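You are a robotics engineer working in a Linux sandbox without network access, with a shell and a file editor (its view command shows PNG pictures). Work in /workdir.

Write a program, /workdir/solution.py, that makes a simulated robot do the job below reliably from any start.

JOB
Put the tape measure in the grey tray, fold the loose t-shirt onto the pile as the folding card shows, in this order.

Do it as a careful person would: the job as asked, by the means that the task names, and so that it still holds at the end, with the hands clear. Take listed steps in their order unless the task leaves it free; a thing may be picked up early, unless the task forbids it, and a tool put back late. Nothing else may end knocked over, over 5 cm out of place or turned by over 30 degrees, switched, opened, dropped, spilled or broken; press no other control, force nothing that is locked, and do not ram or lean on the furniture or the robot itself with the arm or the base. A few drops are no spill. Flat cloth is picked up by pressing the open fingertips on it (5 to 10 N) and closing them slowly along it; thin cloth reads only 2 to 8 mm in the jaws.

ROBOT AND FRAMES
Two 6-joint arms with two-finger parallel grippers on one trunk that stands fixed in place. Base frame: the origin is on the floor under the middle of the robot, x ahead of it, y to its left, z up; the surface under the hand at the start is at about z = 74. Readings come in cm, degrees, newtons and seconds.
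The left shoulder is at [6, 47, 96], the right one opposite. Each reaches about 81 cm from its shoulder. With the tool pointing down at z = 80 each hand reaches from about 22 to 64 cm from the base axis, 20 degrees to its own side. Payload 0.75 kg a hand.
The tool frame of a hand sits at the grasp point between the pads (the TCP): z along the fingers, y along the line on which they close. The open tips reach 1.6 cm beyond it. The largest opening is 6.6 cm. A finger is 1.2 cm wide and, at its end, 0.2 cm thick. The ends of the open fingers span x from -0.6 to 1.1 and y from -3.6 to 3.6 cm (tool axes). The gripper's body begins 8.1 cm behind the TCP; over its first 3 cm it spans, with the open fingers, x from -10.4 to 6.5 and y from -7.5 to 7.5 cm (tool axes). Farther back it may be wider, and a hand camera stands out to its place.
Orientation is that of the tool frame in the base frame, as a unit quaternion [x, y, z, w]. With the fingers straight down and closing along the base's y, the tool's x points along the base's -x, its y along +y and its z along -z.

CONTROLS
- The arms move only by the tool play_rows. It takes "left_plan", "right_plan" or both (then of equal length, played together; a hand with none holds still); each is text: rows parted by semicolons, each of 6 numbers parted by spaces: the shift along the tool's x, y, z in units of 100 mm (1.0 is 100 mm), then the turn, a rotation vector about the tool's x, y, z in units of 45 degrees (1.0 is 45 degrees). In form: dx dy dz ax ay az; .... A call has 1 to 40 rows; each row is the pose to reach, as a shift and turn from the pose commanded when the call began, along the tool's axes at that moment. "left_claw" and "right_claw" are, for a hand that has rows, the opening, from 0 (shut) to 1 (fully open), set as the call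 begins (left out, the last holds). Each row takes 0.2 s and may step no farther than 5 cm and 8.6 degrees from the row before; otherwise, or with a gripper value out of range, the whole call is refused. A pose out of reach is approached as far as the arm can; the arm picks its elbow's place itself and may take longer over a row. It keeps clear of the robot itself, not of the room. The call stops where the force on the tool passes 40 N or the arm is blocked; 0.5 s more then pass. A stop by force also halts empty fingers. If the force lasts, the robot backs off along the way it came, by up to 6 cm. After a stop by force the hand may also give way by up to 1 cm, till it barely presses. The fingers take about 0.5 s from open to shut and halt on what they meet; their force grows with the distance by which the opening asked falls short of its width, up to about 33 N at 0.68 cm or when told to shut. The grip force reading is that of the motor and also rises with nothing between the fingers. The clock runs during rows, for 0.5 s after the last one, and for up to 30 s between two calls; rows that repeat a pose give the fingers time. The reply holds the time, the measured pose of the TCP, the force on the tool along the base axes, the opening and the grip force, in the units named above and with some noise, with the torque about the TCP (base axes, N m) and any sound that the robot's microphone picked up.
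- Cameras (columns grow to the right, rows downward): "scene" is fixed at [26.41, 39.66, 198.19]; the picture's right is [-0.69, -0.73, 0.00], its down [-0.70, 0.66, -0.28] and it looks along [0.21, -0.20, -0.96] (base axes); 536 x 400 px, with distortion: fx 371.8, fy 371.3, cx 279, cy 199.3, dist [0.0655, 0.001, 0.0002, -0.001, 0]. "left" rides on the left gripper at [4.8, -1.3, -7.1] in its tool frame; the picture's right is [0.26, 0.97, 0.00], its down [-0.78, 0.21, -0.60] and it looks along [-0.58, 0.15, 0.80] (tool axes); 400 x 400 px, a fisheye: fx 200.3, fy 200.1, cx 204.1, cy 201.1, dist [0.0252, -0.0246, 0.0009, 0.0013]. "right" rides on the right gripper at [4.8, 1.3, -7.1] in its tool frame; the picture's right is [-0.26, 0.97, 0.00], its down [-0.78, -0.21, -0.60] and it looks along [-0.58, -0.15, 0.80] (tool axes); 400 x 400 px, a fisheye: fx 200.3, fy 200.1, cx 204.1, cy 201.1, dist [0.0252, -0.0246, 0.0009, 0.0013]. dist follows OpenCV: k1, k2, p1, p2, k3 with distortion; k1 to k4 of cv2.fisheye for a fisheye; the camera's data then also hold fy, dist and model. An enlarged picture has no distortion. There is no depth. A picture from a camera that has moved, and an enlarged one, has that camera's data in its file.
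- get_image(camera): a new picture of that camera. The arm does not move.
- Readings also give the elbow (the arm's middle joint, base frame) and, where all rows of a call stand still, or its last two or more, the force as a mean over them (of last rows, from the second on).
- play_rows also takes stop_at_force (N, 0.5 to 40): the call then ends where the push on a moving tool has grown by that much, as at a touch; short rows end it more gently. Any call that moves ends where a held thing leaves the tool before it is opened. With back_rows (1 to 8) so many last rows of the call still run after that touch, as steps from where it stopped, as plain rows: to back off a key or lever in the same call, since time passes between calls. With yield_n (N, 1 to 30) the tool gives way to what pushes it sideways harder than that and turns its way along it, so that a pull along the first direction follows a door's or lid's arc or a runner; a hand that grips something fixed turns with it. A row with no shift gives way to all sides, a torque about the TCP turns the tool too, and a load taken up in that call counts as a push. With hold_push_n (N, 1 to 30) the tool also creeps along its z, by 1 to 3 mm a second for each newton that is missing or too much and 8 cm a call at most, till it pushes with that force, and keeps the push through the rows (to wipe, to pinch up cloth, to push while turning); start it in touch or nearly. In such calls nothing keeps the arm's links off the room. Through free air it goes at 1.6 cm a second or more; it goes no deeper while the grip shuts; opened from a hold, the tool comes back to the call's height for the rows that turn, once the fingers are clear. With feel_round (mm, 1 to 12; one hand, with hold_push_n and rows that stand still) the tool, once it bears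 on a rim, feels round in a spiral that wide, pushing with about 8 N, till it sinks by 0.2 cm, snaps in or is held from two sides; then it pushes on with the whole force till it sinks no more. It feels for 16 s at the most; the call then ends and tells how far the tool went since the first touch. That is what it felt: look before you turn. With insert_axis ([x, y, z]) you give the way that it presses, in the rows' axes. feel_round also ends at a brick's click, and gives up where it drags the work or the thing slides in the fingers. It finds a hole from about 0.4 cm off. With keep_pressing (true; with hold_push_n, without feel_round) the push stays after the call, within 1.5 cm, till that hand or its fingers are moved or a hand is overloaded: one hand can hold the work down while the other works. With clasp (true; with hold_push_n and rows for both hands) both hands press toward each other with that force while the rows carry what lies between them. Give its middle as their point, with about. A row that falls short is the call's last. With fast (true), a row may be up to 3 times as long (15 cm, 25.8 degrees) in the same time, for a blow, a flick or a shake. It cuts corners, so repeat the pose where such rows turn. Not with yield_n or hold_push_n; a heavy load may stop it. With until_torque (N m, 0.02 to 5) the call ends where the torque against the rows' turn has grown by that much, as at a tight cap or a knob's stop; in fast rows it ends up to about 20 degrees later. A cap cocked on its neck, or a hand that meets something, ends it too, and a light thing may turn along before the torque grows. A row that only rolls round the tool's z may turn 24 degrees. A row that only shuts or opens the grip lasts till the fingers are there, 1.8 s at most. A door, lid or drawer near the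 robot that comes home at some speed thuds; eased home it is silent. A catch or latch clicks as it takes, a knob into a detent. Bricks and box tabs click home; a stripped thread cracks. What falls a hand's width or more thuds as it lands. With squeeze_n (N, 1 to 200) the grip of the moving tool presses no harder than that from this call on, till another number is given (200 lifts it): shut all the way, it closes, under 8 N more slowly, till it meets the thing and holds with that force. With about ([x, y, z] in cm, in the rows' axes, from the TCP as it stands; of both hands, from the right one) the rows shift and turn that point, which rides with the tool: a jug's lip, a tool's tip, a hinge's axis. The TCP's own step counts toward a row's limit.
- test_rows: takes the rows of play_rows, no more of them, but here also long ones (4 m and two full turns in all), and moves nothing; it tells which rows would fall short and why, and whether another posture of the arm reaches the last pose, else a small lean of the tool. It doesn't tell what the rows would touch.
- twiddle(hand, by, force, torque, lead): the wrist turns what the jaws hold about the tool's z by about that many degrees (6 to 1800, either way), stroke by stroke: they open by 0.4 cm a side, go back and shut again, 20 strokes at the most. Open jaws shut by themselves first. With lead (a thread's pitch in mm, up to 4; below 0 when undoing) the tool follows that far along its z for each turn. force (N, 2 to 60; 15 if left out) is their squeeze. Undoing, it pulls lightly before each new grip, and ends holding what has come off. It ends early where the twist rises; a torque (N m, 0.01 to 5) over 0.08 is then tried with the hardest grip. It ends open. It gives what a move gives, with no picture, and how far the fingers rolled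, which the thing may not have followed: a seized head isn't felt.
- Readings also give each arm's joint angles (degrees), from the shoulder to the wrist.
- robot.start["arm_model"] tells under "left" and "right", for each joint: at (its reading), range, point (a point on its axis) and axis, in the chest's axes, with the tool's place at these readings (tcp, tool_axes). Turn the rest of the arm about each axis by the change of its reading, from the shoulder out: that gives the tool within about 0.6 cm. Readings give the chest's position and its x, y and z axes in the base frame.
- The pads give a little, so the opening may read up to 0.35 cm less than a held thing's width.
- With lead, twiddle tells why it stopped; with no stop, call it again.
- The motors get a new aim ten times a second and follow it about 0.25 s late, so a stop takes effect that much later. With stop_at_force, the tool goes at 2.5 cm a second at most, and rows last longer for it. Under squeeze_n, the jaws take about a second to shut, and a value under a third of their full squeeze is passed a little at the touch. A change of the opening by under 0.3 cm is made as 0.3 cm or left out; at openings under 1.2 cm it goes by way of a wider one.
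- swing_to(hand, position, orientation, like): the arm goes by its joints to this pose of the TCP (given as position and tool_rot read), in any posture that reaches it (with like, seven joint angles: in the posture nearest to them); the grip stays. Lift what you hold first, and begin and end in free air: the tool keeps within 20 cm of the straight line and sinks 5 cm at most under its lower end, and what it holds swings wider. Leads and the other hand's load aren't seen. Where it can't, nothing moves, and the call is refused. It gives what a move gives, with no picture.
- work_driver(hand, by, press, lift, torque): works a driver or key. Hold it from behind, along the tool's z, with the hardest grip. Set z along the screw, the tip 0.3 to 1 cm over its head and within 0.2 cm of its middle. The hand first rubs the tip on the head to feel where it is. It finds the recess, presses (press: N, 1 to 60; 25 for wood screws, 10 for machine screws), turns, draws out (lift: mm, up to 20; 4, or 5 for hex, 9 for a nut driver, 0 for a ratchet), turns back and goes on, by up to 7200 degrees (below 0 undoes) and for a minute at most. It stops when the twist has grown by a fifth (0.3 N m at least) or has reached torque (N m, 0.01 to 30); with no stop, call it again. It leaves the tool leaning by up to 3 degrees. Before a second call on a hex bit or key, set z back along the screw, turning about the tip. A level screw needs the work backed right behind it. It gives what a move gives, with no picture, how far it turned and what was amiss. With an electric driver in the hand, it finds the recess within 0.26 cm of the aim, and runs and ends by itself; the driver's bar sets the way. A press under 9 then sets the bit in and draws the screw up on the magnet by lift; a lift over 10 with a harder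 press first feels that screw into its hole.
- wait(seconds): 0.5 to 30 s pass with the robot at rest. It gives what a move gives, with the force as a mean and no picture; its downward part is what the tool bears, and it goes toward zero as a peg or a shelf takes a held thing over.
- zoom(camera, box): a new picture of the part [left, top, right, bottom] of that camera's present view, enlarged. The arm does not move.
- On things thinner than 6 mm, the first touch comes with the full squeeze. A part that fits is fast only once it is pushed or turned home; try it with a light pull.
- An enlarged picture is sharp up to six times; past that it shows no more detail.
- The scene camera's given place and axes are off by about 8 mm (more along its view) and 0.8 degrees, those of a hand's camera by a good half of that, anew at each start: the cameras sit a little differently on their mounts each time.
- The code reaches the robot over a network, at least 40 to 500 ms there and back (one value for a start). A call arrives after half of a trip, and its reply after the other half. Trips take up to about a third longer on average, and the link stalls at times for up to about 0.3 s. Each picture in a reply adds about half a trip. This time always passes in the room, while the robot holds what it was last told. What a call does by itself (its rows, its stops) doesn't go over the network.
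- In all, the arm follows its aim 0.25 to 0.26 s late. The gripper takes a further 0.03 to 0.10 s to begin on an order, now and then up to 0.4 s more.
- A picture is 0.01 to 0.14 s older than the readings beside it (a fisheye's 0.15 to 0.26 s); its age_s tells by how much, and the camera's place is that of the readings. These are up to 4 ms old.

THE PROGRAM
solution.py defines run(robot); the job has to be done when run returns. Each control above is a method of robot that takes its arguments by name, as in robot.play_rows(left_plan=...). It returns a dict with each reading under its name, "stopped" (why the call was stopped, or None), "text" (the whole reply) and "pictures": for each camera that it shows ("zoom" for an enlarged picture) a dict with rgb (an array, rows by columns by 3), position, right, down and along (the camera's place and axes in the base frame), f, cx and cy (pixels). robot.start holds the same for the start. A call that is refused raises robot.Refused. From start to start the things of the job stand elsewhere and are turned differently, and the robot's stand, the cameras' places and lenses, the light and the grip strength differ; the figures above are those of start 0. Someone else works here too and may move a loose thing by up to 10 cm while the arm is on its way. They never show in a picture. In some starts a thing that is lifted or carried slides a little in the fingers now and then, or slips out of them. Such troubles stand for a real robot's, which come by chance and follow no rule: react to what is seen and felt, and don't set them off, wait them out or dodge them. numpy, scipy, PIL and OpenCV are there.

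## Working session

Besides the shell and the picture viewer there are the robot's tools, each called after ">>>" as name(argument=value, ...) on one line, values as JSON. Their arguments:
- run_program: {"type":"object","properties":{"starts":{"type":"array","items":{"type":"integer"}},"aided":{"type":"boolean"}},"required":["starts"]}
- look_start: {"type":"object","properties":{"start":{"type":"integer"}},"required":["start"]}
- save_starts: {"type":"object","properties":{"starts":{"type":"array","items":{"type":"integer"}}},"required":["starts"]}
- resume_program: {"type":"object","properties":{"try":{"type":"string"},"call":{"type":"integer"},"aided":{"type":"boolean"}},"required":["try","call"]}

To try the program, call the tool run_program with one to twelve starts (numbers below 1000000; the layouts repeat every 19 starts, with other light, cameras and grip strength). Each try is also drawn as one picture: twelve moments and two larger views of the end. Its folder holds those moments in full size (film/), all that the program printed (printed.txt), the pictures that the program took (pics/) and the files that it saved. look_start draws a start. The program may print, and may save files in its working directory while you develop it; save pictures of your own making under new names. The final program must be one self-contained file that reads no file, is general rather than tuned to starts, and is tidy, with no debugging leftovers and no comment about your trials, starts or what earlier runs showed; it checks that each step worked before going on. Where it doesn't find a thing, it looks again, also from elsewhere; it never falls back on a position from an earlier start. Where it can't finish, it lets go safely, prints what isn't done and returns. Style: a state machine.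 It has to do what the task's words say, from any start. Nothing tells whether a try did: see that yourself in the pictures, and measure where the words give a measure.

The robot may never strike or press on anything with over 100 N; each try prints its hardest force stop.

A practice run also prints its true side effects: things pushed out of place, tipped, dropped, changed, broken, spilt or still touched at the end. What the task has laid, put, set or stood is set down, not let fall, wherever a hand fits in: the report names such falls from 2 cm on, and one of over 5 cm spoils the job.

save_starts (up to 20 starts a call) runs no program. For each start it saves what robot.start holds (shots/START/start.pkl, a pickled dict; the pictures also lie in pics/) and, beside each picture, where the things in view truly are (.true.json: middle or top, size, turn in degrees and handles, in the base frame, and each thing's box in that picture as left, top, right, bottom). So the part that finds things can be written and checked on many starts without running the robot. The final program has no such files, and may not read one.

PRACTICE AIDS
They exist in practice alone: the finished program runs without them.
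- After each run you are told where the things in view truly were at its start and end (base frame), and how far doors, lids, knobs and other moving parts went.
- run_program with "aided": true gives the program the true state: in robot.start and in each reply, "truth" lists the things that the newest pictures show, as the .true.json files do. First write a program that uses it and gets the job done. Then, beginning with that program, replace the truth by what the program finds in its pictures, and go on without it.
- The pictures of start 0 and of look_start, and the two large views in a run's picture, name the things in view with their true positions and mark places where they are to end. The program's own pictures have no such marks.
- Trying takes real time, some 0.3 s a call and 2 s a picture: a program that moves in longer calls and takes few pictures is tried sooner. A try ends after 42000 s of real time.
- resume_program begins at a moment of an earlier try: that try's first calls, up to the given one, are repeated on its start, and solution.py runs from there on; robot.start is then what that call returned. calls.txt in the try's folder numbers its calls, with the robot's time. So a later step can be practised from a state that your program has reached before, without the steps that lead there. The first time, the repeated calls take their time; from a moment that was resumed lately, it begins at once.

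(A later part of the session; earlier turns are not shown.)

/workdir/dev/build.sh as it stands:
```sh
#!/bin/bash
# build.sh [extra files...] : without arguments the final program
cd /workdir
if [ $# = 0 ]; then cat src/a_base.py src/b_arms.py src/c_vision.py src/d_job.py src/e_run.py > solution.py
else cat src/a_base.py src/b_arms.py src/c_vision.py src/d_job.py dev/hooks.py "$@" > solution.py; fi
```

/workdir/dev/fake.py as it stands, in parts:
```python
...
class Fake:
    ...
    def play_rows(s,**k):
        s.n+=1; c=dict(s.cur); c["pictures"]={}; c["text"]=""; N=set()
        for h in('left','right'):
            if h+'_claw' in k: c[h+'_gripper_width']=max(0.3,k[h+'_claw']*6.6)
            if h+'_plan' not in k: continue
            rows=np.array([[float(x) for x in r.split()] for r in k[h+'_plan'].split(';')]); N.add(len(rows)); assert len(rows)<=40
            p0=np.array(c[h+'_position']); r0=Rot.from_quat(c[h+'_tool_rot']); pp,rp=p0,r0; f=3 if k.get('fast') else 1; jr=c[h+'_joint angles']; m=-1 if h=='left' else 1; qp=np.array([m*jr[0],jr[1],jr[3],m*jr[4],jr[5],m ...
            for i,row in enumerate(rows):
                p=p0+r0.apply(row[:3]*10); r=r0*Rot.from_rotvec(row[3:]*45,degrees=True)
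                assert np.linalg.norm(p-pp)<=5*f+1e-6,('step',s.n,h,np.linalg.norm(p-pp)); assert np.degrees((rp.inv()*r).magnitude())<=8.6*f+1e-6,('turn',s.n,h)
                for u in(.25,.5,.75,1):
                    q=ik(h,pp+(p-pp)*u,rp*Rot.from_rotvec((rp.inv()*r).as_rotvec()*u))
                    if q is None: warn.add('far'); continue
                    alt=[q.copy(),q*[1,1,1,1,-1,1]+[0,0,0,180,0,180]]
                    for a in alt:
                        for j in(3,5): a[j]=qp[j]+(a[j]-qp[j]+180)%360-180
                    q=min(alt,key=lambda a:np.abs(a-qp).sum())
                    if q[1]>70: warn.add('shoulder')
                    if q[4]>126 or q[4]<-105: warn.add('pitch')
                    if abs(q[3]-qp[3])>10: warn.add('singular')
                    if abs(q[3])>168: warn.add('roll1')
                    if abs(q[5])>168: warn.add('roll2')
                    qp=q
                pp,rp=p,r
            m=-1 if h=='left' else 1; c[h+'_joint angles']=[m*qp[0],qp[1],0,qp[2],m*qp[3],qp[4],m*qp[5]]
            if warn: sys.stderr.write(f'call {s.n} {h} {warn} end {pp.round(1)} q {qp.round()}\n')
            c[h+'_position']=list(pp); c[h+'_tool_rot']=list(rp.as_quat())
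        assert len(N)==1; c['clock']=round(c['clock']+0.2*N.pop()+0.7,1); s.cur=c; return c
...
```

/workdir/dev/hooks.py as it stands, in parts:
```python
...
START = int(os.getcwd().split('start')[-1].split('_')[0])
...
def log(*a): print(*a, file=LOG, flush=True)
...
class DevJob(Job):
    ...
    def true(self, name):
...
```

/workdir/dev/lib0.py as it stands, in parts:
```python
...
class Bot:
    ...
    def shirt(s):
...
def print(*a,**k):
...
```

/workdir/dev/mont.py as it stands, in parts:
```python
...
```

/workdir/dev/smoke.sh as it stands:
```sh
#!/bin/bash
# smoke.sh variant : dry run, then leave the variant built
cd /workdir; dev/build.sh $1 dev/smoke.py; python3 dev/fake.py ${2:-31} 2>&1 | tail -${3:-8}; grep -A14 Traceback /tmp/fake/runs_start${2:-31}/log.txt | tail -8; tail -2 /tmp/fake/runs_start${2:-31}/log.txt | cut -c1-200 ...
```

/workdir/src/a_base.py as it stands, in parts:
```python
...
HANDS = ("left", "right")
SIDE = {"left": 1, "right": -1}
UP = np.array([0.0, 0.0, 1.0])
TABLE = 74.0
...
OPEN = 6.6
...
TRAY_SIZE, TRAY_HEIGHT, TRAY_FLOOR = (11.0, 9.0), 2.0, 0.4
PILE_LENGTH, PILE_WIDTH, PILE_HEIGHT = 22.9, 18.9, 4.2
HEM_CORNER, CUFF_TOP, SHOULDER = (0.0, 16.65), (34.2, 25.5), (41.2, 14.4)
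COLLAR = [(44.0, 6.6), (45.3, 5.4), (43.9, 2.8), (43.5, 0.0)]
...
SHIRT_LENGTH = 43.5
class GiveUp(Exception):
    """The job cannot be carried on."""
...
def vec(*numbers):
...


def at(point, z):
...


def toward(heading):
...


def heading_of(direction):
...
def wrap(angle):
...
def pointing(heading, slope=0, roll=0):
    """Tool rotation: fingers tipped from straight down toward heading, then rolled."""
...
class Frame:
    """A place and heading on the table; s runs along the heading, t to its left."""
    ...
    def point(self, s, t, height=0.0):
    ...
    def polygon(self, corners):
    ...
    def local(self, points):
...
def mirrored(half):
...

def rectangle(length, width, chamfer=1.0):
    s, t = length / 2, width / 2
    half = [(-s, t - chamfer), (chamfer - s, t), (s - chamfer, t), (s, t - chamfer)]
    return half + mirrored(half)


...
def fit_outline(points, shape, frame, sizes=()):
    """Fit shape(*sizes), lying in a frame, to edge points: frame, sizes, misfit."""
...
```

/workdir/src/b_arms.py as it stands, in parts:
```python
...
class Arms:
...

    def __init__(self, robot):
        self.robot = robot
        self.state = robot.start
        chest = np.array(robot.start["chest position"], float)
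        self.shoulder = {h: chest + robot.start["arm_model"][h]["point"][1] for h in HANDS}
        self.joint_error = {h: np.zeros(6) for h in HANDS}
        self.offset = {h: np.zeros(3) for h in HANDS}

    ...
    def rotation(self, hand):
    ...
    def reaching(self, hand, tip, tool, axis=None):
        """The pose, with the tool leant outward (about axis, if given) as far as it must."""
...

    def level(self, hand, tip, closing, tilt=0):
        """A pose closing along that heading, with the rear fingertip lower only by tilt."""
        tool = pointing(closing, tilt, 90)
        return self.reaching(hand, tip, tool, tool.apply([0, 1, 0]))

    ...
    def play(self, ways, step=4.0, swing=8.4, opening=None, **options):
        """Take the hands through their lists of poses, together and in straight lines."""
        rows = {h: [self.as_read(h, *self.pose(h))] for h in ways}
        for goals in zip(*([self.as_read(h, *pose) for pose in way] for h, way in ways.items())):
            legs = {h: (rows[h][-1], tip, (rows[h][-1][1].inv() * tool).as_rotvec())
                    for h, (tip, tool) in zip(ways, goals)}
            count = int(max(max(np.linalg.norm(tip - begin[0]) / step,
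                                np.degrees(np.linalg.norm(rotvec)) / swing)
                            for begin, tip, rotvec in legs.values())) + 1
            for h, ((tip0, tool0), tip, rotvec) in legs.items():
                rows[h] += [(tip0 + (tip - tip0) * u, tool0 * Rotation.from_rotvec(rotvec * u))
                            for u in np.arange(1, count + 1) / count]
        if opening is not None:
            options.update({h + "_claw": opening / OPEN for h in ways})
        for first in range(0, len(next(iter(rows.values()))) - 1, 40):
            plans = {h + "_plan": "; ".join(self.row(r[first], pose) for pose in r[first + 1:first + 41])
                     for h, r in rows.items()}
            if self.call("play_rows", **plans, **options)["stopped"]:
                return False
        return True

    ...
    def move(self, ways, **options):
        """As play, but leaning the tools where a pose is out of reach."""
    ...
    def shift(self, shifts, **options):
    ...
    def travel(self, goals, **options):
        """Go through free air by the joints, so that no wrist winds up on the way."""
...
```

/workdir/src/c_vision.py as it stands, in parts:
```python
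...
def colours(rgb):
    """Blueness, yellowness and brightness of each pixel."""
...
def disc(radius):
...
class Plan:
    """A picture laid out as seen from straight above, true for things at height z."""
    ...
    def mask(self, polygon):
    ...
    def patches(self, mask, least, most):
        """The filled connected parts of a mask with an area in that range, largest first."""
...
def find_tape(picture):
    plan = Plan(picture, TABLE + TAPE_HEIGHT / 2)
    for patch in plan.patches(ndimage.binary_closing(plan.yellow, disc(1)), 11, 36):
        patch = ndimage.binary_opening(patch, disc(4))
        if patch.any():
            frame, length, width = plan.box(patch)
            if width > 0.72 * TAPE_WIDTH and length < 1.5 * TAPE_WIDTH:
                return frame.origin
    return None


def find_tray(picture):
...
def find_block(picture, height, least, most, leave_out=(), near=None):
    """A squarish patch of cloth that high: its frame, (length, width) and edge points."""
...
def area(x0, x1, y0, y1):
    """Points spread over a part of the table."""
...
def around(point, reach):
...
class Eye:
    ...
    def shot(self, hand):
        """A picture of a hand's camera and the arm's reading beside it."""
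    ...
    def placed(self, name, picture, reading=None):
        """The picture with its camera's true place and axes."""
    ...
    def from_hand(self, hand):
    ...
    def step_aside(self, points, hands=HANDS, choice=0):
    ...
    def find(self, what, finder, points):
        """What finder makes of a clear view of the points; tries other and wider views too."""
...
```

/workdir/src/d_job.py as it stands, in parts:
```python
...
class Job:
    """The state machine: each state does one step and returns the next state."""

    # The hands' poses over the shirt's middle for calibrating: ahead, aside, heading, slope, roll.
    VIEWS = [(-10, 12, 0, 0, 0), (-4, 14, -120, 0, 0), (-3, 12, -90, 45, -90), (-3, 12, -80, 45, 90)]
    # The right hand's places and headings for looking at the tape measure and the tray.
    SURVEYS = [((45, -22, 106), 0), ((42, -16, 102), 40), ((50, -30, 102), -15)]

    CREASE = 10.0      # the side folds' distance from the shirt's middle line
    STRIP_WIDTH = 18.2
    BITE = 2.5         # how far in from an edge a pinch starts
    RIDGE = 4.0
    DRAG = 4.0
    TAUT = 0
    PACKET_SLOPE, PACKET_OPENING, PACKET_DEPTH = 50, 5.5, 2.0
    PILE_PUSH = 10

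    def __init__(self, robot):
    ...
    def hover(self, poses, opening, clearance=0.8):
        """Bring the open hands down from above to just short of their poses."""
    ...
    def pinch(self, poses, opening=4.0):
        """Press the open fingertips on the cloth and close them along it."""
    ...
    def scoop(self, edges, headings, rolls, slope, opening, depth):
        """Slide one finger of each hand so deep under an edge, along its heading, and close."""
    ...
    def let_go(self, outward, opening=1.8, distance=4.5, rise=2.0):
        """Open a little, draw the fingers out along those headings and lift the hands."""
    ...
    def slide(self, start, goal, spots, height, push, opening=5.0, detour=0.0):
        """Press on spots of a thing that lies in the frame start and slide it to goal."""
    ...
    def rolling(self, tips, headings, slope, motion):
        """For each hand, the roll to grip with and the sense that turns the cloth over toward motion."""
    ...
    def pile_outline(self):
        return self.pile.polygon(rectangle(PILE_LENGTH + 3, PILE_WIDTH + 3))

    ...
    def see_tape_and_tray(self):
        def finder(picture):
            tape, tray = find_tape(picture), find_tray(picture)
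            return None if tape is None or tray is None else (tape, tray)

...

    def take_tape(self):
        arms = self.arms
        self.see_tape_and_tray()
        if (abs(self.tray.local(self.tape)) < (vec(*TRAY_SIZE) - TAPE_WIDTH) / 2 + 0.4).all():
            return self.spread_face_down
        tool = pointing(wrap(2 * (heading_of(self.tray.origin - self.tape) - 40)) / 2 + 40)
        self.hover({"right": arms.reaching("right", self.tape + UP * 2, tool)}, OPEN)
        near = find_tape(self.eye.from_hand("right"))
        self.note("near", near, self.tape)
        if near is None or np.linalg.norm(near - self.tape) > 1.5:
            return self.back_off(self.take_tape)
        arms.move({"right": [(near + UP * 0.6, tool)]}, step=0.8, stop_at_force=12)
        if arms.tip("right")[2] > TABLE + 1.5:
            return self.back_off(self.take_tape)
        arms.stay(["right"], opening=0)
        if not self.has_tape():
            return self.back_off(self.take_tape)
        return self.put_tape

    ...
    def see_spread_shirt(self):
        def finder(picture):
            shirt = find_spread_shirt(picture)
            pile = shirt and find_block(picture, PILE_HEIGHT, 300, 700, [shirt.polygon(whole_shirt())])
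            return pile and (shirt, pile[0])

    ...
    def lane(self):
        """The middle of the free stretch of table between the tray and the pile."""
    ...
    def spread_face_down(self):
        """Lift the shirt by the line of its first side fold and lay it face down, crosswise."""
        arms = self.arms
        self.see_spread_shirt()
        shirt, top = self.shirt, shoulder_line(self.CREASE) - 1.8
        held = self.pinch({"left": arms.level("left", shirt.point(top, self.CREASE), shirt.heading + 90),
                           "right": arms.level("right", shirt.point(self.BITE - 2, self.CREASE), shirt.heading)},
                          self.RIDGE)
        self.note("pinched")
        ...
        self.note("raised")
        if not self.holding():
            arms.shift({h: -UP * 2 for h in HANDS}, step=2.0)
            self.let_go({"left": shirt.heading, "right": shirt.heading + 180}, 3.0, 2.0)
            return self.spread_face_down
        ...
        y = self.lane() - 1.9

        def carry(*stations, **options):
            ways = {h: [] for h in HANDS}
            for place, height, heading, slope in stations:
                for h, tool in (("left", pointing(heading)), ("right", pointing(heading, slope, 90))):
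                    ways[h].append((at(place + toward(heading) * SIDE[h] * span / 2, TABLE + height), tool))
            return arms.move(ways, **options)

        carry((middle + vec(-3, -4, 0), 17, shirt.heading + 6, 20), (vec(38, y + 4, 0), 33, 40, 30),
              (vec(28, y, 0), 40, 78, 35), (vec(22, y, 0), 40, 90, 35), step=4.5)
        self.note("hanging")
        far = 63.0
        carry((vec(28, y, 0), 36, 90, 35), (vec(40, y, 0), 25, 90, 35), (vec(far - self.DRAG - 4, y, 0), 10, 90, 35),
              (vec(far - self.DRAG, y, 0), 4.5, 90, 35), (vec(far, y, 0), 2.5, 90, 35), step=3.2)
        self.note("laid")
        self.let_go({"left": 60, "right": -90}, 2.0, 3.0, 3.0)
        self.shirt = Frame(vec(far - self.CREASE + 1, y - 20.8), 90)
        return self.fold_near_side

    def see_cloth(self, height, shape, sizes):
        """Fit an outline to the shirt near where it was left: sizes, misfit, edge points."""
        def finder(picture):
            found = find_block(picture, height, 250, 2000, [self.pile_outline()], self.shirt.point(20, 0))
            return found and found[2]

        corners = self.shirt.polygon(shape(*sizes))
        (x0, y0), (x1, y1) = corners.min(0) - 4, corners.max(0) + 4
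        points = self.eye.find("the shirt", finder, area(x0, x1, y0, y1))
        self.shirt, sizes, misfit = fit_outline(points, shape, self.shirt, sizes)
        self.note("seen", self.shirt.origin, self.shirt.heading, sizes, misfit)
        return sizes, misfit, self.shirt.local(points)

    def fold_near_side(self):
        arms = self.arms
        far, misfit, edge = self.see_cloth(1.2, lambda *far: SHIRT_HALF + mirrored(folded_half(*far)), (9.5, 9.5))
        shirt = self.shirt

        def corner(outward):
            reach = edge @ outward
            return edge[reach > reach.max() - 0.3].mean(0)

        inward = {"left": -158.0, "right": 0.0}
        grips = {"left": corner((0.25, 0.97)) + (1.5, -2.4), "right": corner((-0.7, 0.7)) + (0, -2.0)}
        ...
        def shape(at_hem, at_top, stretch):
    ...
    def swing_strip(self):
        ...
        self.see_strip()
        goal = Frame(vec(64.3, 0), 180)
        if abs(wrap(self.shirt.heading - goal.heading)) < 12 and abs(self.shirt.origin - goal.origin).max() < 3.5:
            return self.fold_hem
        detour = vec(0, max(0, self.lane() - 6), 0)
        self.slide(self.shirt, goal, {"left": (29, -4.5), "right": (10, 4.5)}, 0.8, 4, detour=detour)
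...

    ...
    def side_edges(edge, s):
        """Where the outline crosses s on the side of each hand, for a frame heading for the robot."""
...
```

View /tmp/m.png

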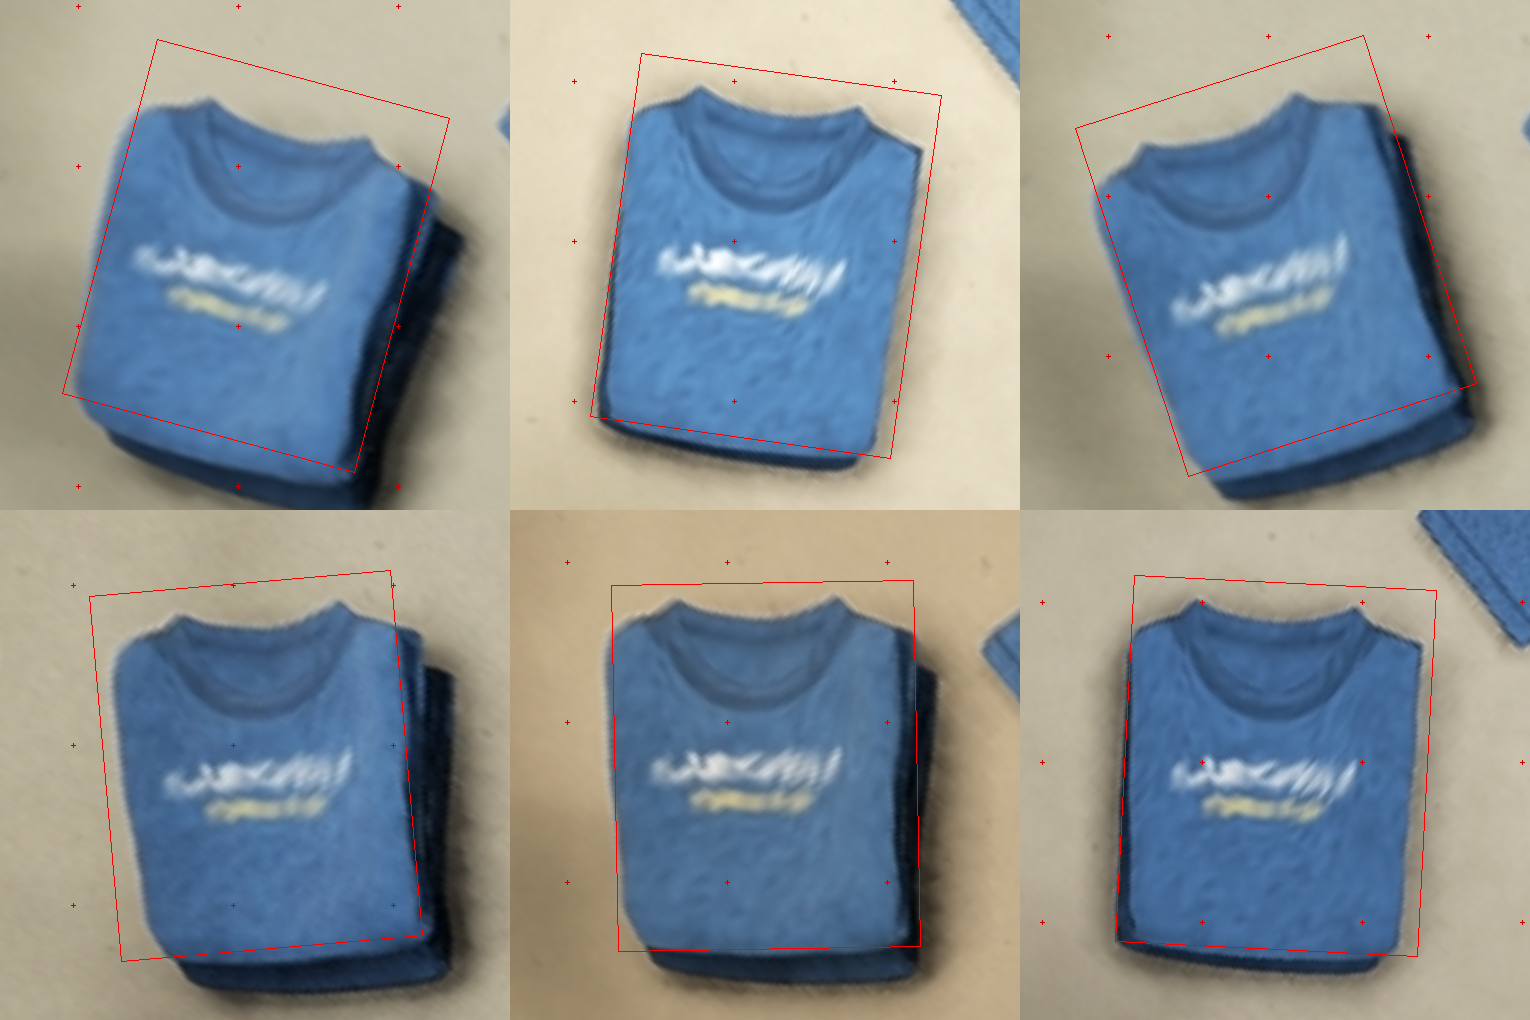

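```bash
cd /workdir; ls runs/013_start32/pics | grep png | tr '\n' ' '; tail -4 runs/013_start32/log.txt; python3 dev/mont.py -c 3 -h 400 $(ls runs/013_start32/pics/*right.png | tail -3) runs/013_start32/v0[2-4]*.png
```

```text
000_left.png 000_right.png 000_scene.png 002_zoom.png 006_left.png 007_right.png 011_left.png 012_right.png 015_left.png 016_right.png 020_left.png 021_right.png 025_right.png 028_right.png 032_right.png 034_zoom.png 037_zoom.png 039_zoom.png     raise GiveUp(f"{what} was not found")
<run_path>.GiveUp: the tape measure or the tray was not found

end 45.0 132
```

View /tmp/m.png

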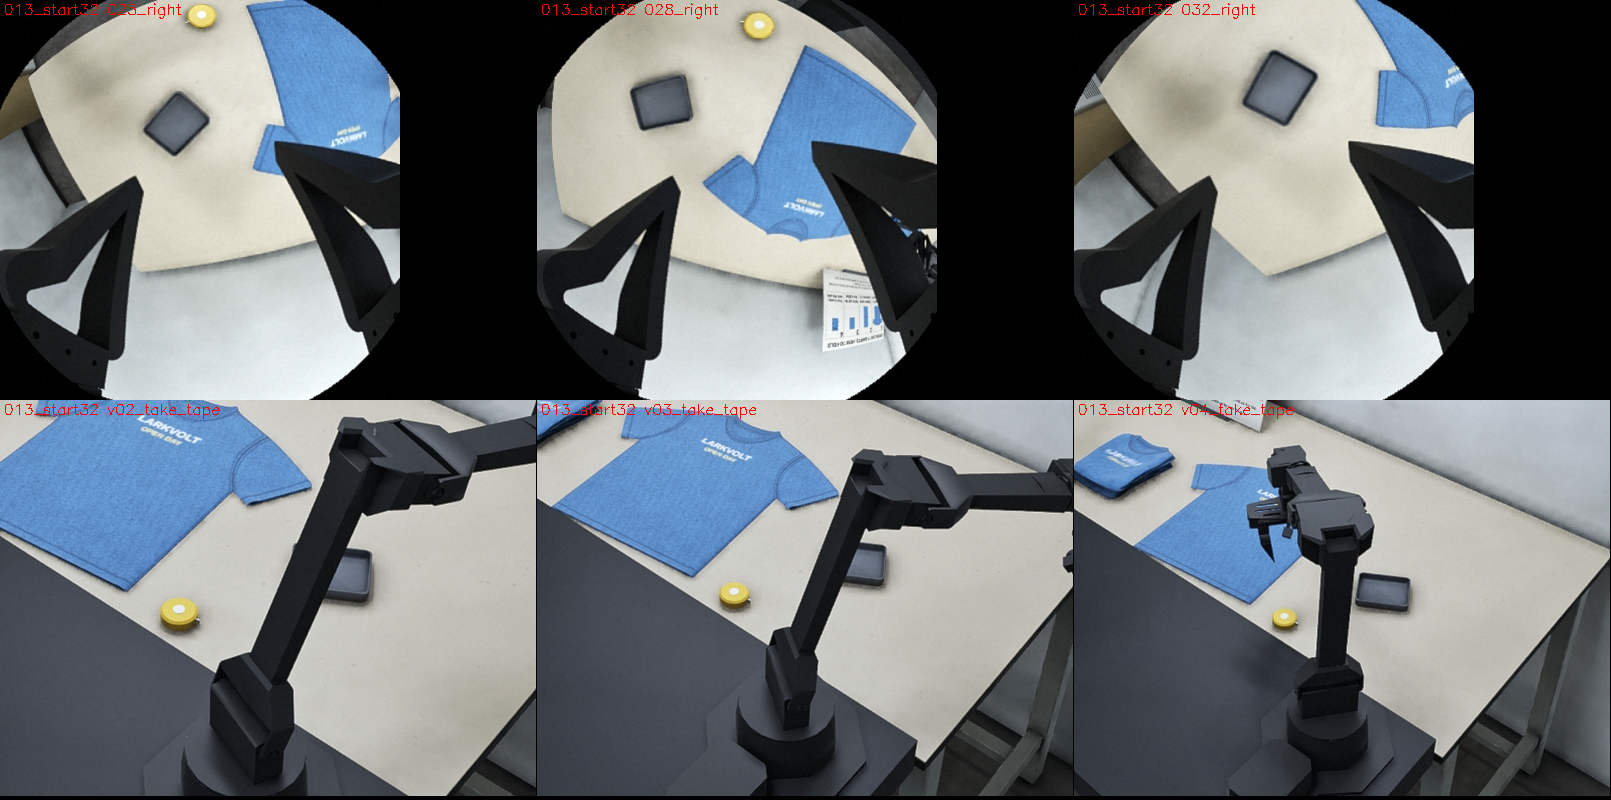

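```bash
cd /workdir; cat > dev/pics.py <<'E'
import json,glob,sys
exec(''.join(open(f'/workdir/src/{f}.py').read() for f in('a_base','b_arms','c_vision')))
def load(f):
    d=json.load(open(f[:-4]+'.json')); d={k:(np.array(v,float) if isinstance(v,list) else v) for k,v in d.items()}; d['rgb']=cv2.imread(f)[:,:,::-1].copy(); return d
E
cat > /tmp/p.py <<'E'
exec(open('/workdir/dev/pics.py').read())
ims=[]
for f in ['025_right','028_right','032_right','039_zoom']:
    p=load(f'/workdir/runs/013_start32/pics/{f}.png'); t=find_tray(p); print(f,find_tape(p),t and t.origin)
    plan=Plan(p,75); b,y,l=colours(plan.rgb); m=plan.mask(Frame(vec(48.2,-28.9),-59).polygon(rectangle(6,6)))
    print('  tray blue',np.percentile(b[m],[10,50,90]).round(2),'light',np.percentile(l[m],[10,50,90]).round(),'table',np.percentile(l[l>0],70))
    v=plan.rgb.copy(); v[plan.cloth]=(0,0,255); v[plan.grey]=(0,255,0); v[plan.yellow]=(255,0,0); ims.append(v[:220,:260,::-1])
cv2.imwrite('/tmp/m.png',np.hstack(ims))
# statistics of blueness of shirt and tray over all starts
import re
for n in range(31,43):
    out=[]
    for f in sorted(glob.glob(f'/workdir/runs/013_start{n}/pics/0[012]*_right.png'))[5:6]+[f'/workdir/runs/013_start{n}/pics/000_scene.png']:
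        p=load(f); T={t['name']:t for k in(n%19,) for g in glob.glob(f'/workdir/shots/{k}/pics/*.true.json') for t in json.load(open(g))['things']}
        plan=Plan(p,75); b,y,l=colours(plan.rgb); tr=T['grey tray']
        m=plan.mask(Frame(tr['centre'],tr['yaw']).polygon(rectangle(5,5))); s=plan.mask(Frame(vec(36,-1),0).polygon(rectangle(8,6))); ta=plan.mask(Frame(vec(60,-32),0).polygon(rectangle(4,4)))
        out+=[np.median(b[m]).round(2),np.median(b[s]).round(2),np.median(b[ta]).round(2),(np.median(l[m])/np.median(l[ta])).round(2),'|']
    print(n,*out)
E
python3 /tmp/p.py
```

```text
025_right None [ 46.58840179 -30.11795235  74.        ]
  tray blue [0.05 0.05 0.06] light [ 77. 110. 117.] table 204.17172
028_right [ 27.75  -18.625  74.   ] [ 46.47251511 -30.65564728  74.        ]
  tray blue [0.03 0.05 0.06] light [ 62. 100. 109.] table 195.81633
032_right None [ 47.10000229 -29.20000458  74.        ]
  tray blue [0.05 0.05 0.06] light [108. 126. 130.] table 205.10509
039_zoom [ 31.5  -17.25  74.  ] None
  tray blue [-0.02  0.06  0.07] light [ 36.  93. 109.] table 194.1792
31 0.06 0.25 -0.03 0.58 | 0.01 0.22 -0.05 0.11 |
32 0.05 0.23 -0.03 0.55 | 0.06 0.23 -0.02 0.51 |
33 0.04 0.22 -0.03 0.57 | 0.02 0.11 -0.06 0.48 |
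34 0.03 0.23 -0.06 0.54 | 0.02 0.21 -0.06 0.47 |
35 0.03 0.22 -0.05 0.5 | 0.02 0.22 -0.05 0.41 |
36 0.03 0.22 -0.05 0.51 | 0.02 0.21 -0.05 0.51 |
37 -0.01 0.19 -0.09 0.56 | -0.02 0.18 -0.06 1.16 |
38 -0.03 0.17 -0.1 0.48 | 0.02 0.15 -0.06 0.41 |
39 -0.02 0.18 -0.11 0.58 | 0.0 -0.01 -0.08 0.37 |
40 0.01 0.21 -0.07 0.53 | 0.03 0.01 -0.06 0.37 |
41 0.06 0.25 -0.03 0.47 | 0.01 0.22 -0.07 0.53 |
42 0.01 0.21 -0.07 0.52 | 0.02 0.21 -0.06 0.49 |
```

View /tmp/m.png

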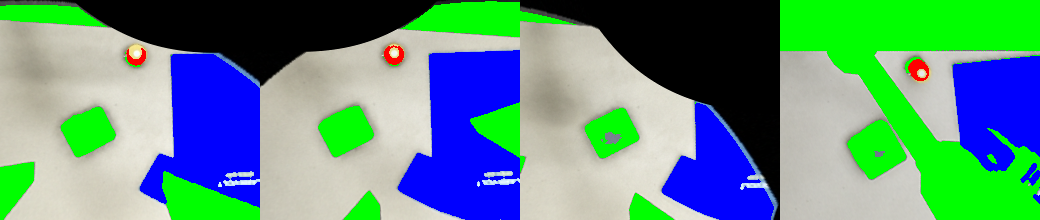

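```bash
cd /workdir; python3 - <<'E'
def edit(p, *pairs):
    s=open(p).read()
    for a,b in pairs:
        assert s.count(a)==1,(p,a,s.count(a)); s=s.replace(a,b)
    open(p,'w').write(s)
edit('src/a_base.py', ('''def rectangle(length''','''def folded_shirt(length, width):
    """Outline of a fully folded shirt about its middle; length is from the fold to the neck."""
    half = [(-length / 2, width / 2 - 1.2), (1.2 - length / 2, width / 2), (length / 2 - 1.2, width / 2)]
    half += [(s - SHIRT_LENGTH + length / 2, t) for s, t in COLLAR]
    return half + mirrored(half)


def rectangle(length'''))
edit('src/b_arms.py', ('''    def level(self, hand, tip, closing, tilt=0):''','''    def level(self, hand, tip, closing, tilt=0, roll=90):'''),
 ('''pointing(closing, tilt, 90)''','''pointing(closing, tilt, roll)'''),
 ('''            options.update({h + "_claw": opening / OPEN for h in ways})''',
  '''            options.update({h + "_claw": width / OPEN for h, width in zip(ways, np.resize(opening, 2).tolist())})'''))
edit('src/c_vision.py', ('''    for patch in plan.patches(ndimage.binary_closing(plan.yellow, disc(1)), 11, 36):
        patch = ndimage.binary_opening(patch, disc(4))
''','''    for patch in plan.patches(ndimage.binary_opening(plan.yellow, disc(1)), 7, 36):
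        hull = cv2.convexHull(plan.places[patch].astype(np.float32))[:, 0]
        patch = ndimage.binary_opening(plan.mask(hull), disc(6))
'''))
s=open('src/d_job.py').read()
def swap(s, start, end, new):
    i=s.index(start); j=s.index(end,i) if end else len(s); return s[:i]+new+s[j:]
s=s.replace("SURVEYS = [((45, -22, 106), 0), ((42, -16, 102), 40), ((50, -30, 102), -15)]","SURVEYS = [((40, -22, 107), 0), ((38, -14, 104), 40), ((44, -30, 104), -15)]")
s=swap(s,"    STRIP_WIDTH = 18.2","    def __init__",'''    STRIP_WIDTH = 17.8
    BITE = 1.8         # how far in from an edge a pinch starts
    HEM_PINCH = (6.0, 1.9, 7, 8)
    DRAG = 4.0
    HEM_SHORT = 1.5
    PACKET_SLOPE, PACKET_OPENING, PACKET_DEPTH = 45, 5.5, 2.0
    TOUCH_DOWN, SPREAD = -2.0, 1.0

''')
s=swap(s,"        def finder(picture):\n            tape, tray = find_tape","    def take_tape",'''        tape = tray = None
        for tip, heading in self.SURVEYS:
            self.arms.travel({"right": (vec(*tip), pointing(heading))}, opening=OPEN)
            picture = self.eye.from_hand("right")
            tape, tray = find_tape(picture) if tape is None else tape, tray or find_tray(picture)
            if tape is not None and tray:
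                break
        corner = area(22, 66, -46, 2)
        self.tape = self.eye.find("the tape measure", find_tape, corner) if tape is None else tape
        self.tray = tray or self.eye.find("the tray", find_tray, corner)

''')
s=swap(s,'        held = self.pinch({"left": arms.level("left", shirt.point(top','        if not self.holding():\n            arms.shift({h: -UP * 2 for h in HANDS}, step=2.0)\n            self.let_go({"left": shirt.heading, "right": shirt.heading + 180}, 3.0, 2.0)','''        opening, bite, tilt, yaw = self.HEM_PINCH
        held = self.pinch({"left": arms.level("left", shirt.point(top, self.CREASE), shirt.heading + 90),
                           "right": arms.level("right", shirt.point(bite, self.CREASE, 0.4), shirt.heading + yaw,
                                               tilt, -90)}, (4.0, opening))
        self.note("pinched")
        arms.shift({h: UP * 8 for h in HANDS}, step=3.0)
        self.note("raised")
''')
s=s.replace('''            arms.shift({h: -UP * 2 for h in HANDS}, step=2.0)
            self.let_go({"left": shirt.heading, "right": shirt.heading + 180}, 3.0, 2.0)''','''            arms.move({h: [(at(held[h], TABLE + 1.5), arms.rotation(h))] for h in HANDS}, step=2.0)
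            self.let_go({"left": shirt.heading + 180, "right": shirt.heading - 90}, 3.0, 1.0, 3.0)''')
s=s.replace('pointing(heading, slope, 90))):','pointing(heading, slope, -90))):')
s=s.replace("goal = Frame(vec(64.3, 0), 180)","goal = Frame(vec(64.5, -2.5), 180)").replace("max(0, self.lane() - 6)","max(0, self.lane() - 4.5)")
s=swap(s,'        def carry(*stations, **options):\n            self.carry({h: [(strip.point(held[h][0] + s',None,'''        ways = {h: [] for h in HANDS}
        for h, (s, t) in held.items():
            way = length - self.HEM_SHORT - 2 * s
            for share, height, slope, roll in ((.13, 7.5, 48, 25), (.3, 13, 56, 55), (.5, 16, 60, 90), (.72, 14.5, 58, 120),
                                               (.89, 9.5, 52, 152), (1, 4.2, 48, 178)):
                heading = strip.heading - 180 + SIDE[h] * (-70 - 40 * share)
                ways[h].append((strip.point(s + way * share, t, height), heading, slope, rolls[h] + senses[h] * roll))
        self.carry(ways, exactly=True)
        self.note("folded")
        self.let_go({h: strip.heading - 110 * SIDE[h] for h in HANDS})
        self.shirt = Frame(strip.point(length - 10.4, 0), strip.heading)
        return self.fetch_pile

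    def see_pile(self, height=PILE_HEIGHT, leave_out=()):
        """Look for the pile near where it was left; returns its size."""
        near = self.pile.origin
        frame, size, points = self.eye.find(
            "the pile", lambda picture: find_block(picture, height, 300, 900, leave_out, near), around(near, 19))
        heading = self.pile.heading + wrap(4 * (frame.heading - self.pile.heading)) / 4
        self.pile, size, misfit = fit_outline(points, folded_shirt, Frame(frame.origin, heading), (21, 19))
        self.note("pile", self.pile.origin, self.pile.heading, size, misfit)
        return size

    def see_packet(self):
        return self.see_cloth(4.0, folded_shirt, (20.8, 19.5), 10)

    def fetch_pile(self):
        """Slide the pile next to the folded shirt, where both hands reach it."""
        size, misfit, edge = self.see_packet()
        packet = self.shirt.polygon(folded_shirt(*size))
        self.see_pile(leave_out=[packet])
        self.home = self.home or self.pile
        goal = Frame(vec(packet[:, 0].min() + 23.5, packet[:, 1].max() + 11.8), -15)
        if abs(self.pile.origin - goal.origin).max() < 2.5 and abs(self.pile.heading - goal.heading) < 10:
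            return self.stack
        self.slide(self.pile, goal, {"left": (1, 0)}, PILE_HEIGHT, 10, OPEN)
        self.pile = goal
        return self.fetch_pile

    def stack(self):
        """Take the folded shirt by its collar end and lay it on the pile, turned over."""
        arms, pile = self.arms, self.pile
        size, misfit, edge = self.see_packet()
        packet, s = self.shirt, size[0] / 2 - 4.2
        sides = self.side_edges(edge, s)
        headings = {h: packet.heading - 180 - 100 * SIDE[h] for h in HANDS}
        edges = {h: packet.point(s, sides[h]) for h in HANDS}
        rolls, senses = self.rolling(edges, headings, self.PACKET_SLOPE, packet.heading + 180)
        held = self.scoop(edges, headings, rolls, self.PACKET_SLOPE, self.PACKET_OPENING, self.PACKET_DEPTH)
        self.note("scooped", sides)
        held = {h: packet.local(held[h]) + (0, -SIDE[h] * self.SPREAD) for h in HANDS}
        arms.move({h: [(packet.point(*held[h] - (0.5, 0), 6), arms.rotation(h))] for h in HANDS}, step=2.0)
        self.note("raised")
        if not self.holding():
            arms.shift({h: -UP * 3 for h in HANDS}, step=2.0)
            self.let_go({h: headings[h] + 180 for h in HANDS}, 4.0)
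            return self.stack
        s = np.mean([held[h][0] for h in HANDS])
        hang = PILE_HEIGHT + size[0] / 2 + s + 0.5

        def carry(*stations, **options):
            self.carry({h: [(frame.point(along, -held[h][1], height), frame.heading + SIDE[h] * (swivel - 90), slope,
                             rolls[h] + senses[h] * roll) for frame, along, height, swivel, slope, roll in stations]
                        for h in HANDS}, step=2.6, **options)

        here, start = Frame(packet.origin, packet.heading - 180), self.TOUCH_DOWN - size[0] / 2
        carry((here, 4 - s, 11, -7, 52, 30), (here, 8.5 - s, 17, 0, 60, 65), (here, 10 - s, hang + 3.0, 0, 65, 90))
        self.note("hanging")
        carry((pile, start, hang + 2.5, 0, 65, 90))
        self.note("over")
        carry(*[(pile, start + (s + 0.3 - start) * u, hang + (PILE_HEIGHT + 2.2 - hang) * w, 10 * u, 65, roll)
                for u, w, roll in ((0.03, 0.02, 93), (.35, .17, 115), (.65, .42, 140), (.88, .75, 163), (1, 1, 178))],
              exactly=True)
        self.note("laid")
        self.let_go({h: pile.heading + 100 * SIDE[h] for h in HANDS}, 3.0, 5.5, 1.2)
        return self.return_pile

    def return_pile(self):
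        self.see_pile(PILE_HEIGHT + 3.5)
        way, swing = self.pile.local(self.home.origin), wrap(self.home.heading - self.pile.heading)
        if np.linalg.norm(way) < 2.5 and abs(swing) < 15:
            return None
        self.push_pile(way, swing)
        return self.return_pile

    def push_pile(self, way, swing):
        """Push the pile by the foot of one side, with open fingers, as far along way as that side allows."""
        arms, start = self.arms, self.pile
        slant = heading_of(way) - swing / 2
        normal = 90 * round(slant / 90)
        depth, breadth = np.roll(vec(PILE_LENGTH, PILE_WIDTH) / 2, round(normal / 90))
        slant, length = np.clip(slant - normal, -28, 28), max(np.linalg.norm(way), abs(swing) / 8)
        offset = -(PILE_DRAG ** 2 * np.radians(swing) / length / np.cos(np.radians(slant))
                   + depth * np.tan(np.radians(slant)))
        spot = Frame(vec(PILE_OFFSET, 0), normal).point(-depth - 0.8, np.clip(offset, 5 - breadth, breadth - 5))
        way = toward(start.heading + normal + slant + swing / 2) * length

        def pose(share, back=0.0, height=1.2):
            frame = Frame(start.origin + way * share, start.heading + swing * share)
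            tip = frame.point(*spot[:2], height) - toward(frame.heading + normal) * back
            tool = pointing(frame.heading + normal, 15)
            return arms.reaching("left", tip, tool, tool.apply([0, 1, 0]))

        self.hover({"left": pose(0, 3.2)}, OPEN, 0.0)
        arms.play({"left": [pose(share) for share in np.linspace(0, 1, 5)]}, step=1.7)
        self.note("pushed")
        arms.play({"left": [pose(1, 3), pose(1, 4, 12)]}, step=3.0)
        self.pile = Frame(start.origin + way, start.heading + swing)
''')
s=s.replace('''    def see_cloth(self, height, shape, sizes):''','''    def see_cloth(self, height, shape, sizes, margin=4):''')
s=s.replace("[self.pile_outline()], self.shirt.point(20, 0))","[self.pile_outline()], corners.mean(0))").replace("corners.min(0) - 4, corners.max(0) + 4","corners.min(0) - margin, corners.max(0) + margin")
s=s.replace("return self.see_cloth(4.0, folded_shirt, (20.8, 19.5), 10)","return self.see_cloth(4.0, folded_shirt, (20.8, 19.5))").replace("sizes, margin=4):","sizes):").replace("corners.min(0) - margin, corners.max(0) + margin","corners.min(0) - 4, corners.max(0) + 4")
s=s.replace("return self.pile.polygon(rectangle(PILE_LENGTH + 3, PILE_WIDTH + 3))","return self.pile.polygon(rectangle(PILE_LENGTH + 2, PILE_WIDTH + 1.5))")
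s=s.replace("            return pile and (shirt, pile[0])","            return pile and (shirt, Frame(pile[0].origin, wrap(4 * pile[0].heading) / 4))")
open('src/d_job.py','w').write(s)
edit('src/a_base.py', ("HEM_CORNER, CUFF_TOP","PILE_OFFSET, PILE_DRAG = 1.2, 9.0  # its middle lies so far toward the collar; it bears at about this radius\nHEM_CORNER, CUFF_TOP"))
E
cat > dev/smoke.py <<'E'
class S(J):
    def holding(self, hands=HANDS): return True
    def see_cloth(self, height, shape, sizes):
        self.eye.step_aside(area(25, 68, -18, 32))
        if len(sizes) == 3: sizes = (17.8, 17.8, 42)
        P = np.array(shape(*sizes)); pts = np.vstack([np.linspace(a, b, 30) for a, b in zip(P, np.roll(P, -1, 0))])
        return np.array(sizes, float), 0, pts
    def see_pile(self, height=0, leave_out=()): self.eye.step_aside(around(self.pile.origin, 19)); log('  pile', self.pile.origin, self.pile.heading); return vec(21, 19)
    def calibrate(self):
        self.eye.calibrate = lambda *a: 0
        for h in HANDS: self.arms.joint_error[h] = vec(1, .3, -.3, 3, -1.5, -4) * .3; self.arms.offset[h] = vec(.5, -.5, .2)
        Job.calibrate(self); return self.take_tape
    def things(self):
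        import json, glob
        return {t['name']: t for n in (0, 5, START % 19) for f in sorted(glob.glob(f'/workdir/shots/{n}/pics/*.true.json')) for t in json.load(open(f))['things']}
    def see_tape_and_tray(self):
        T = self.things(); self.arms.travel({"right": (vec(*self.SURVEYS[0][0]), pointing(0))}, opening=OPEN)
        self.tape = at(T['tape measure']['centre'] if self.tries['take_tape'] == 1 else self.tray.origin, TABLE); p = T['grey tray']; self.tray = Frame(p['centre'], p['yaw'])
        global find_tape; find_tape = lambda p: self.tape
    def has_tape(self): return True
    def see_spread_shirt(self):
        T = self.things(); self.eye.step_aside(area(22, 74, -18, 62))
        self.shirt = Frame(vec(26.04, 6.65), 6); p = T['folded blue t-shirt']; self.pile = Frame(p['centre'], p['yaw'] + 90)
    def clearance(self, hand, tcp, tool, opening):
        """least gaps of a box model of the gripper's body"""
        r = max(5.4, opening / 2 + 4.2)
        P = np.array([(x, y, z) for x in (-2, 2) for y in (-r, 0, r) for z in (-8.1, -11)] + [(x, y, z) for x in (-10.4, 6.5) for y in (-2.3, 2.3) for z in (-8.1, -12)])
        P = tcp + tool.apply(P); out = {'table': P[:, 2].min() - TABLE}
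        def box(frame, size, top):
            d = np.c_[abs(frame.local(P)) - np.array(size) / 2, P[:, 2] - top]; return np.linalg.norm(np.clip(d, 0, None), axis=1).min() if (d.max(1) > 0).all() else d.max(1).min()
        out['platform'] = box(Frame(vec(0, 0), 0), (35, 200), 84.5)
        if self.tray: out['tray'] = box(self.tray, TRAY_SIZE, 76.2)
        if self.pile and self.name not in ('fetch_pile', 'return_pile'): out['pile'] = box(self.pile, (23.5, 19), 78.2)
        return out
def make(robot):
    job = S(robot); robot.job = job; return job
E
python3 - <<'E'
p='/workdir/dev/fake.py'; s=open(p).read()
s=s.replace("                pp,rp=p,r\n","                pp,rp=p,r\n                for what,g in s.job.clearance(h,p,r,c[h+'_gripper_width']).items():\n                    if g<1.5: gaps[what]=min(gaps.get(what,9),round(float(g),1))\n")
s=s.replace("warn=set()\n","warn=set(); gaps={}\n").replace("if warn: sys.stderr.write(f'call {s.n} {h} {warn} end","if warn or gaps: sys.stderr.write(f'call {s.n} {s.job.name} {h} {warn or \"\"} {gaps or \"\"} end")
open(p,'w').write(s)
E
cat > dev/v_16.py <<'E'
#     HEM_PINCH(open,bite,tilt,yaw) HEM_SHORT slope open depth touch spread
V = {31: ((6.0, 1.9, 7, 8), 1.5, 45, 5.5, 2.0, -2, 1.0), 32: ((6.6, 2.3, 10, 10), 1.5, 45, 6.6, 2.0, -1, 1.0), 33: ((5.0, 1.6, 10, 10), 0.5, 50, 5.5, 3.0, -3, 1.5), 34: ((6.6, 2.0, 5, 8), 1.5, 40, 6.6, 1.0, -2, 0.5),
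     35: ((6.0, 1.9, 7, 8), 0.5, 50, 5.5, 2.0, -1, 1.5), 36: ((6.6, 2.3, 10, 10), 1.5, 45, 5.5, 3.0, -3, 2.0), 37: ((5.0, 1.6, 10, 10), 1.5, 40, 6.6, 2.0, -2, 1.0), 38: ((6.6, 2.0, 5, 8), 0.5, 50, 4.5, 2.5, -1, 1.0),
     39: ((6.0, 1.9, 7, 8), 1.5, 50, 6.6, 3.0, -3, 1.5), 40: ((6.6, 2.3, 10, 10), 0.5, 45, 5.5, 1.0, -2, 0.5), 41: ((5.0, 1.6, 10, 10), 1.5, 45, 4.5, 2.0, -1, 1.5), 42: ((6.0, 2.0, 12, 12), 1.5, 50, 5.5, 2.5, -3, 1.0)}
class J(DevJob):
    SNAP = 'all'
    HEM_PINCH, HEM_SHORT, PACKET_SLOPE, PACKET_OPENING, PACKET_DEPTH, TOUCH_DOWN, SPREAD = V.get(START, V[31])
    def enter(self, state):
        if self.tries[state.__name__] > (4 if state.__name__ in ('take_tape', 'return_pile') else 3): raise GiveUp('dev limit')
        return super().enter(state)
    def note(self, tag, *args):
        super().note(tag, *args)
        if tag in ('raised', 'scooped') and self.name in ('spread_face_down', 'stack') or tag in ('hanging', 'laid') and self.name == 'stack':
            for h in (['right'] if self.name != 'stack' else HANDS):
                p = self.eye.placed(h, *self.eye.shot(h)); name = f'h{self.arms.n}_{self.name}-{tag}-{h}'
                cv2.imwrite(name + '.png', p['rgb'][:, :, ::-1]); pickle.dump(dict(pic=p, tip=self.arms.tip(h), shirt=(self.shirt.origin, self.shirt.heading)), open(name + '.pkl', 'wb'))
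def make(robot): return J(robot)
E
dev/smoke.sh dev/v_16.py 31 30; sed -n '/== fold_hem/,$p' /tmp/fake/runs_start31/log.txt | cut -c1-150
```

```text
--- 31
call 14 calibrate right {'roll2'}  end [44.  -4.  88.8] q [  39.   31.   91.   54.   35. -169.]
call 15 calibrate right {'roll2'}  end [44.  -4.  88.8] q [  39.   31.   91.   54.   35. -169.]
call 45 spread_face_down right {'roll2'}  end [ 62.4 -13.9  77.5] q [  21.   66.   41.   37.   58. -172.]
call 47 spread_face_down right {'roll2'}  end [ 62.4 -13.9  77.5] q [  21.   66.   41.   37.   58. -172.]
call 48 spread_face_down right {'roll2'}  end [ 62.4 -16.9  86.4] q [  19.   55.   46.   35.   65. -170.]
call 56 fold_near_side left {'singular'}  end [30.4 22.8 80.2] q [ -32.   14.  147. -122.   27.   65.]
call 81 fold_hem left {'roll2'}  end [25.7  5.1 79.3] q [-48.  33. 115. -86.  42. 170.]
call 82 fold_hem left {'roll2'}  end [25.7  5.1 79.3] q [-48.  33. 115. -86.  42. 170.]
call 84 fold_hem left {'roll2'}  end [25.7  5.1 79.3] q [-48.  33. 115. -86.  42. 170.]
call 85 fold_hem left {'roll2'}  end [27.2  9.3 88.3] q [-42.  17. 119. -69.  49. 155.]
call 100 stack left  {'pile': 1.5} end [25.5  4.7 77.5] q [-52.  33. 118. -99.  33.  49.]
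    clock 172.0
  pile [41.6 47.4 74. ] -1.0
end 172.0 1
== fold_hem #70 t=96.2 real=1
  #74 pressed | l [60.8  7.  75.5] F[-1  1  0] w3.0 | r [ 60.8 -12.   75.5] F[0 0 0] w3.0
  #75 slid | l [62.4  2.5 75.5] F[-1  1  0] w3.0 | r [62.4 -7.5 75.5] F[0 0 0] w3.0
  #77 scooped {l:-8.9 r:8.9} | l [62.4  2.5 75.5] F[-1  1  0] w0.3 | r [62.4 -7.5 75.5] F[0 0 0] w0.3
  #79 raised | l [62.4  3.7 78. ] F[-1  1  0] w0.3 | r [62.4 -8.7 78. ] F[0 0 0] w0.3
  #82 folded | l [26.1  3.7 78.2] F[-1  1  0] w0.3 | r [26.1 -8.7 78.2] F[0 0 0] w0.3
== fetch_pile #85 t=113.5 real=1
  pile [41.6 47.4 74. ] -1.0
  #91 pressed | l [42.6 47.4 79. ] F[-1  1  0] w6.6 | r [ 26.6 -22.5  96. ] F[0 0 0] w1.8
  #92 slid | l [45.2 18.8 79. ] F[-1  1  0] w6.6 | r [ 26.6 -22.5  96. ] F[0 0 0] w1.8
== fetch_pile #94 t=130.3 real=1
  pile [44.2 19.1 74. ] -15
== stack #95 t=132.4 real=1
  #99 pressed | l [26.7  7.  76.4] F[-1  1  0] w5.5 | r [ 26.7 -12.   76.4] F[0 0 0] w5.5
  #100 slid | l [26.   3.3 76.4] F[-1  1  0] w5.5 | r [26.  -8.3 76.4] F[0 0 0] w5.5
  #102 scooped {l:-9.8 r:9.8} | l [26.   3.3 76.4] F[-1  1  0] w0.3 | r [26.  -8.3 76.4] F[0 0 0] w0.3
  #106 raised | l [26.5  4.3 80. ] F[-1  1  0] w0.3 | r [26.5 -9.3 80. ] F[0 0 0] w0.3
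  #110 hanging | l [36.   4.3 99. ] F[-1  1  0] w0.3 | r [36.  -9.3 99. ] F[0 0 0] w0.3
  #114 over | l [34.  28.8 98.5] F[-1  1  0] w0.3 | r [30.5 15.7 98.5] F[0 0 0] w0.3
  #117 laid | l [52.9 23.8 80.4] F[-1  1  0] w0.3 | r [49.4 10.6 80.4] F[0 0 0] w0.3
== return_pile #122 t=154.3 real=1
  pile [44.2 19.1 74. ] -15
  #127 pushed | l [45.5 37.1 75.2] F[-1  1  0] w6.6 | r [ 26.6 -22.5  96. ] F[0 0 0] w3.0
== return_pile #129 t=169.5 real=1
  pile [41.6 47.4 74. ] -1.0
end 172.0 1
```

```bash
cd /workdir; python3 - <<'E'
s=open('src/d_job.py').read()
i=s.index('        def carry(*stations, **options):\n            ways = {h: [] for h in HANDS}\n            for place'); j=s.index('        carry((middle + vec(-3')
s=s[:i]+'''        def carry(*stations, step):
            self.carry({h: [(at(place + toward(heading) * SIDE[h] * span / 2, TABLE + height), heading,
                             *((0, 0) if h == "left" else (slope, -90))) for place, height, heading, slope in stations]
                        for h in HANDS}, step)

'''+s[j:]
open('src/d_job.py','w').write(s)
E
for n in 31 35 40; do dev/smoke.sh dev/v_16.py $n 30 | grep -v roll2; done
```

```text
--- 31
call 56 fold_near_side left {'singular'}  end [30.4 22.8 80.2] q [ -32.   14.  147. -122.   27.   65.]
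call 100 stack left  {'pile': 1.5} end [25.5  4.7 77.5] q [-52.  33. 118. -99.  33.  49.]
    clock 171.8
  pile [41.6 47.4 74. ] -1.0
end 171.8 2
--- 35
call 56 fold_near_side left {'singular'}  end [30.4 22.8 80.2] q [ -32.   14.  147. -122.   27.   65.]
call 98 stack right  {'tray': 1.1} end [ 26.3 -13.1  77.5] q [ 39.  31. 131. 102.  44. -65.]
call 99 stack right  {'tray': 1.1} end [ 26.3 -13.1  77.5] q [ 39.  31. 131. 102.  44. -65.]
call 100 stack left  {'pile': 1.5} end [25.6  4.9 77.6] q [ -50.   34.  120. -107.   38.   58.]
call 100 stack right  {'tray': 1.1} end [25.7 -9.3 77.5] q [ 45.  32. 127. 105.  41. -62.]
call 102 stack left  {'pile': 1.4} end [25.6  4.9 77.6] q [ -50.   34.  120. -107.   38.   58.]
    clock 171.8
  pile [41.6 47.4 74. ] -1.0
end 171.8 1
--- 40
call 35 spread_face_down right  {'platform': 1.5} end [27.2 16.3 77.9] q [ 70.  65.  38.   5.  54. -39.]
call 36 spread_face_down right  {'platform': 1.5} end [27.2 16.3 76.4] q [ 70.  67.  38.   5.  52. -39.]
call 37 spread_face_down right  {'platform': 1.5} end [27.2 16.3 76.4] q [ 70.  67.  38.   5.  52. -39.]
call 56 fold_near_side left {'singular'}  end [30.4 22.8 80.2] q [ -32.   14.  147. -122.   27.   65.]
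    clock 171.4
  pile [41.6 47.4 74. ] -1.0
end 171.4 1
```

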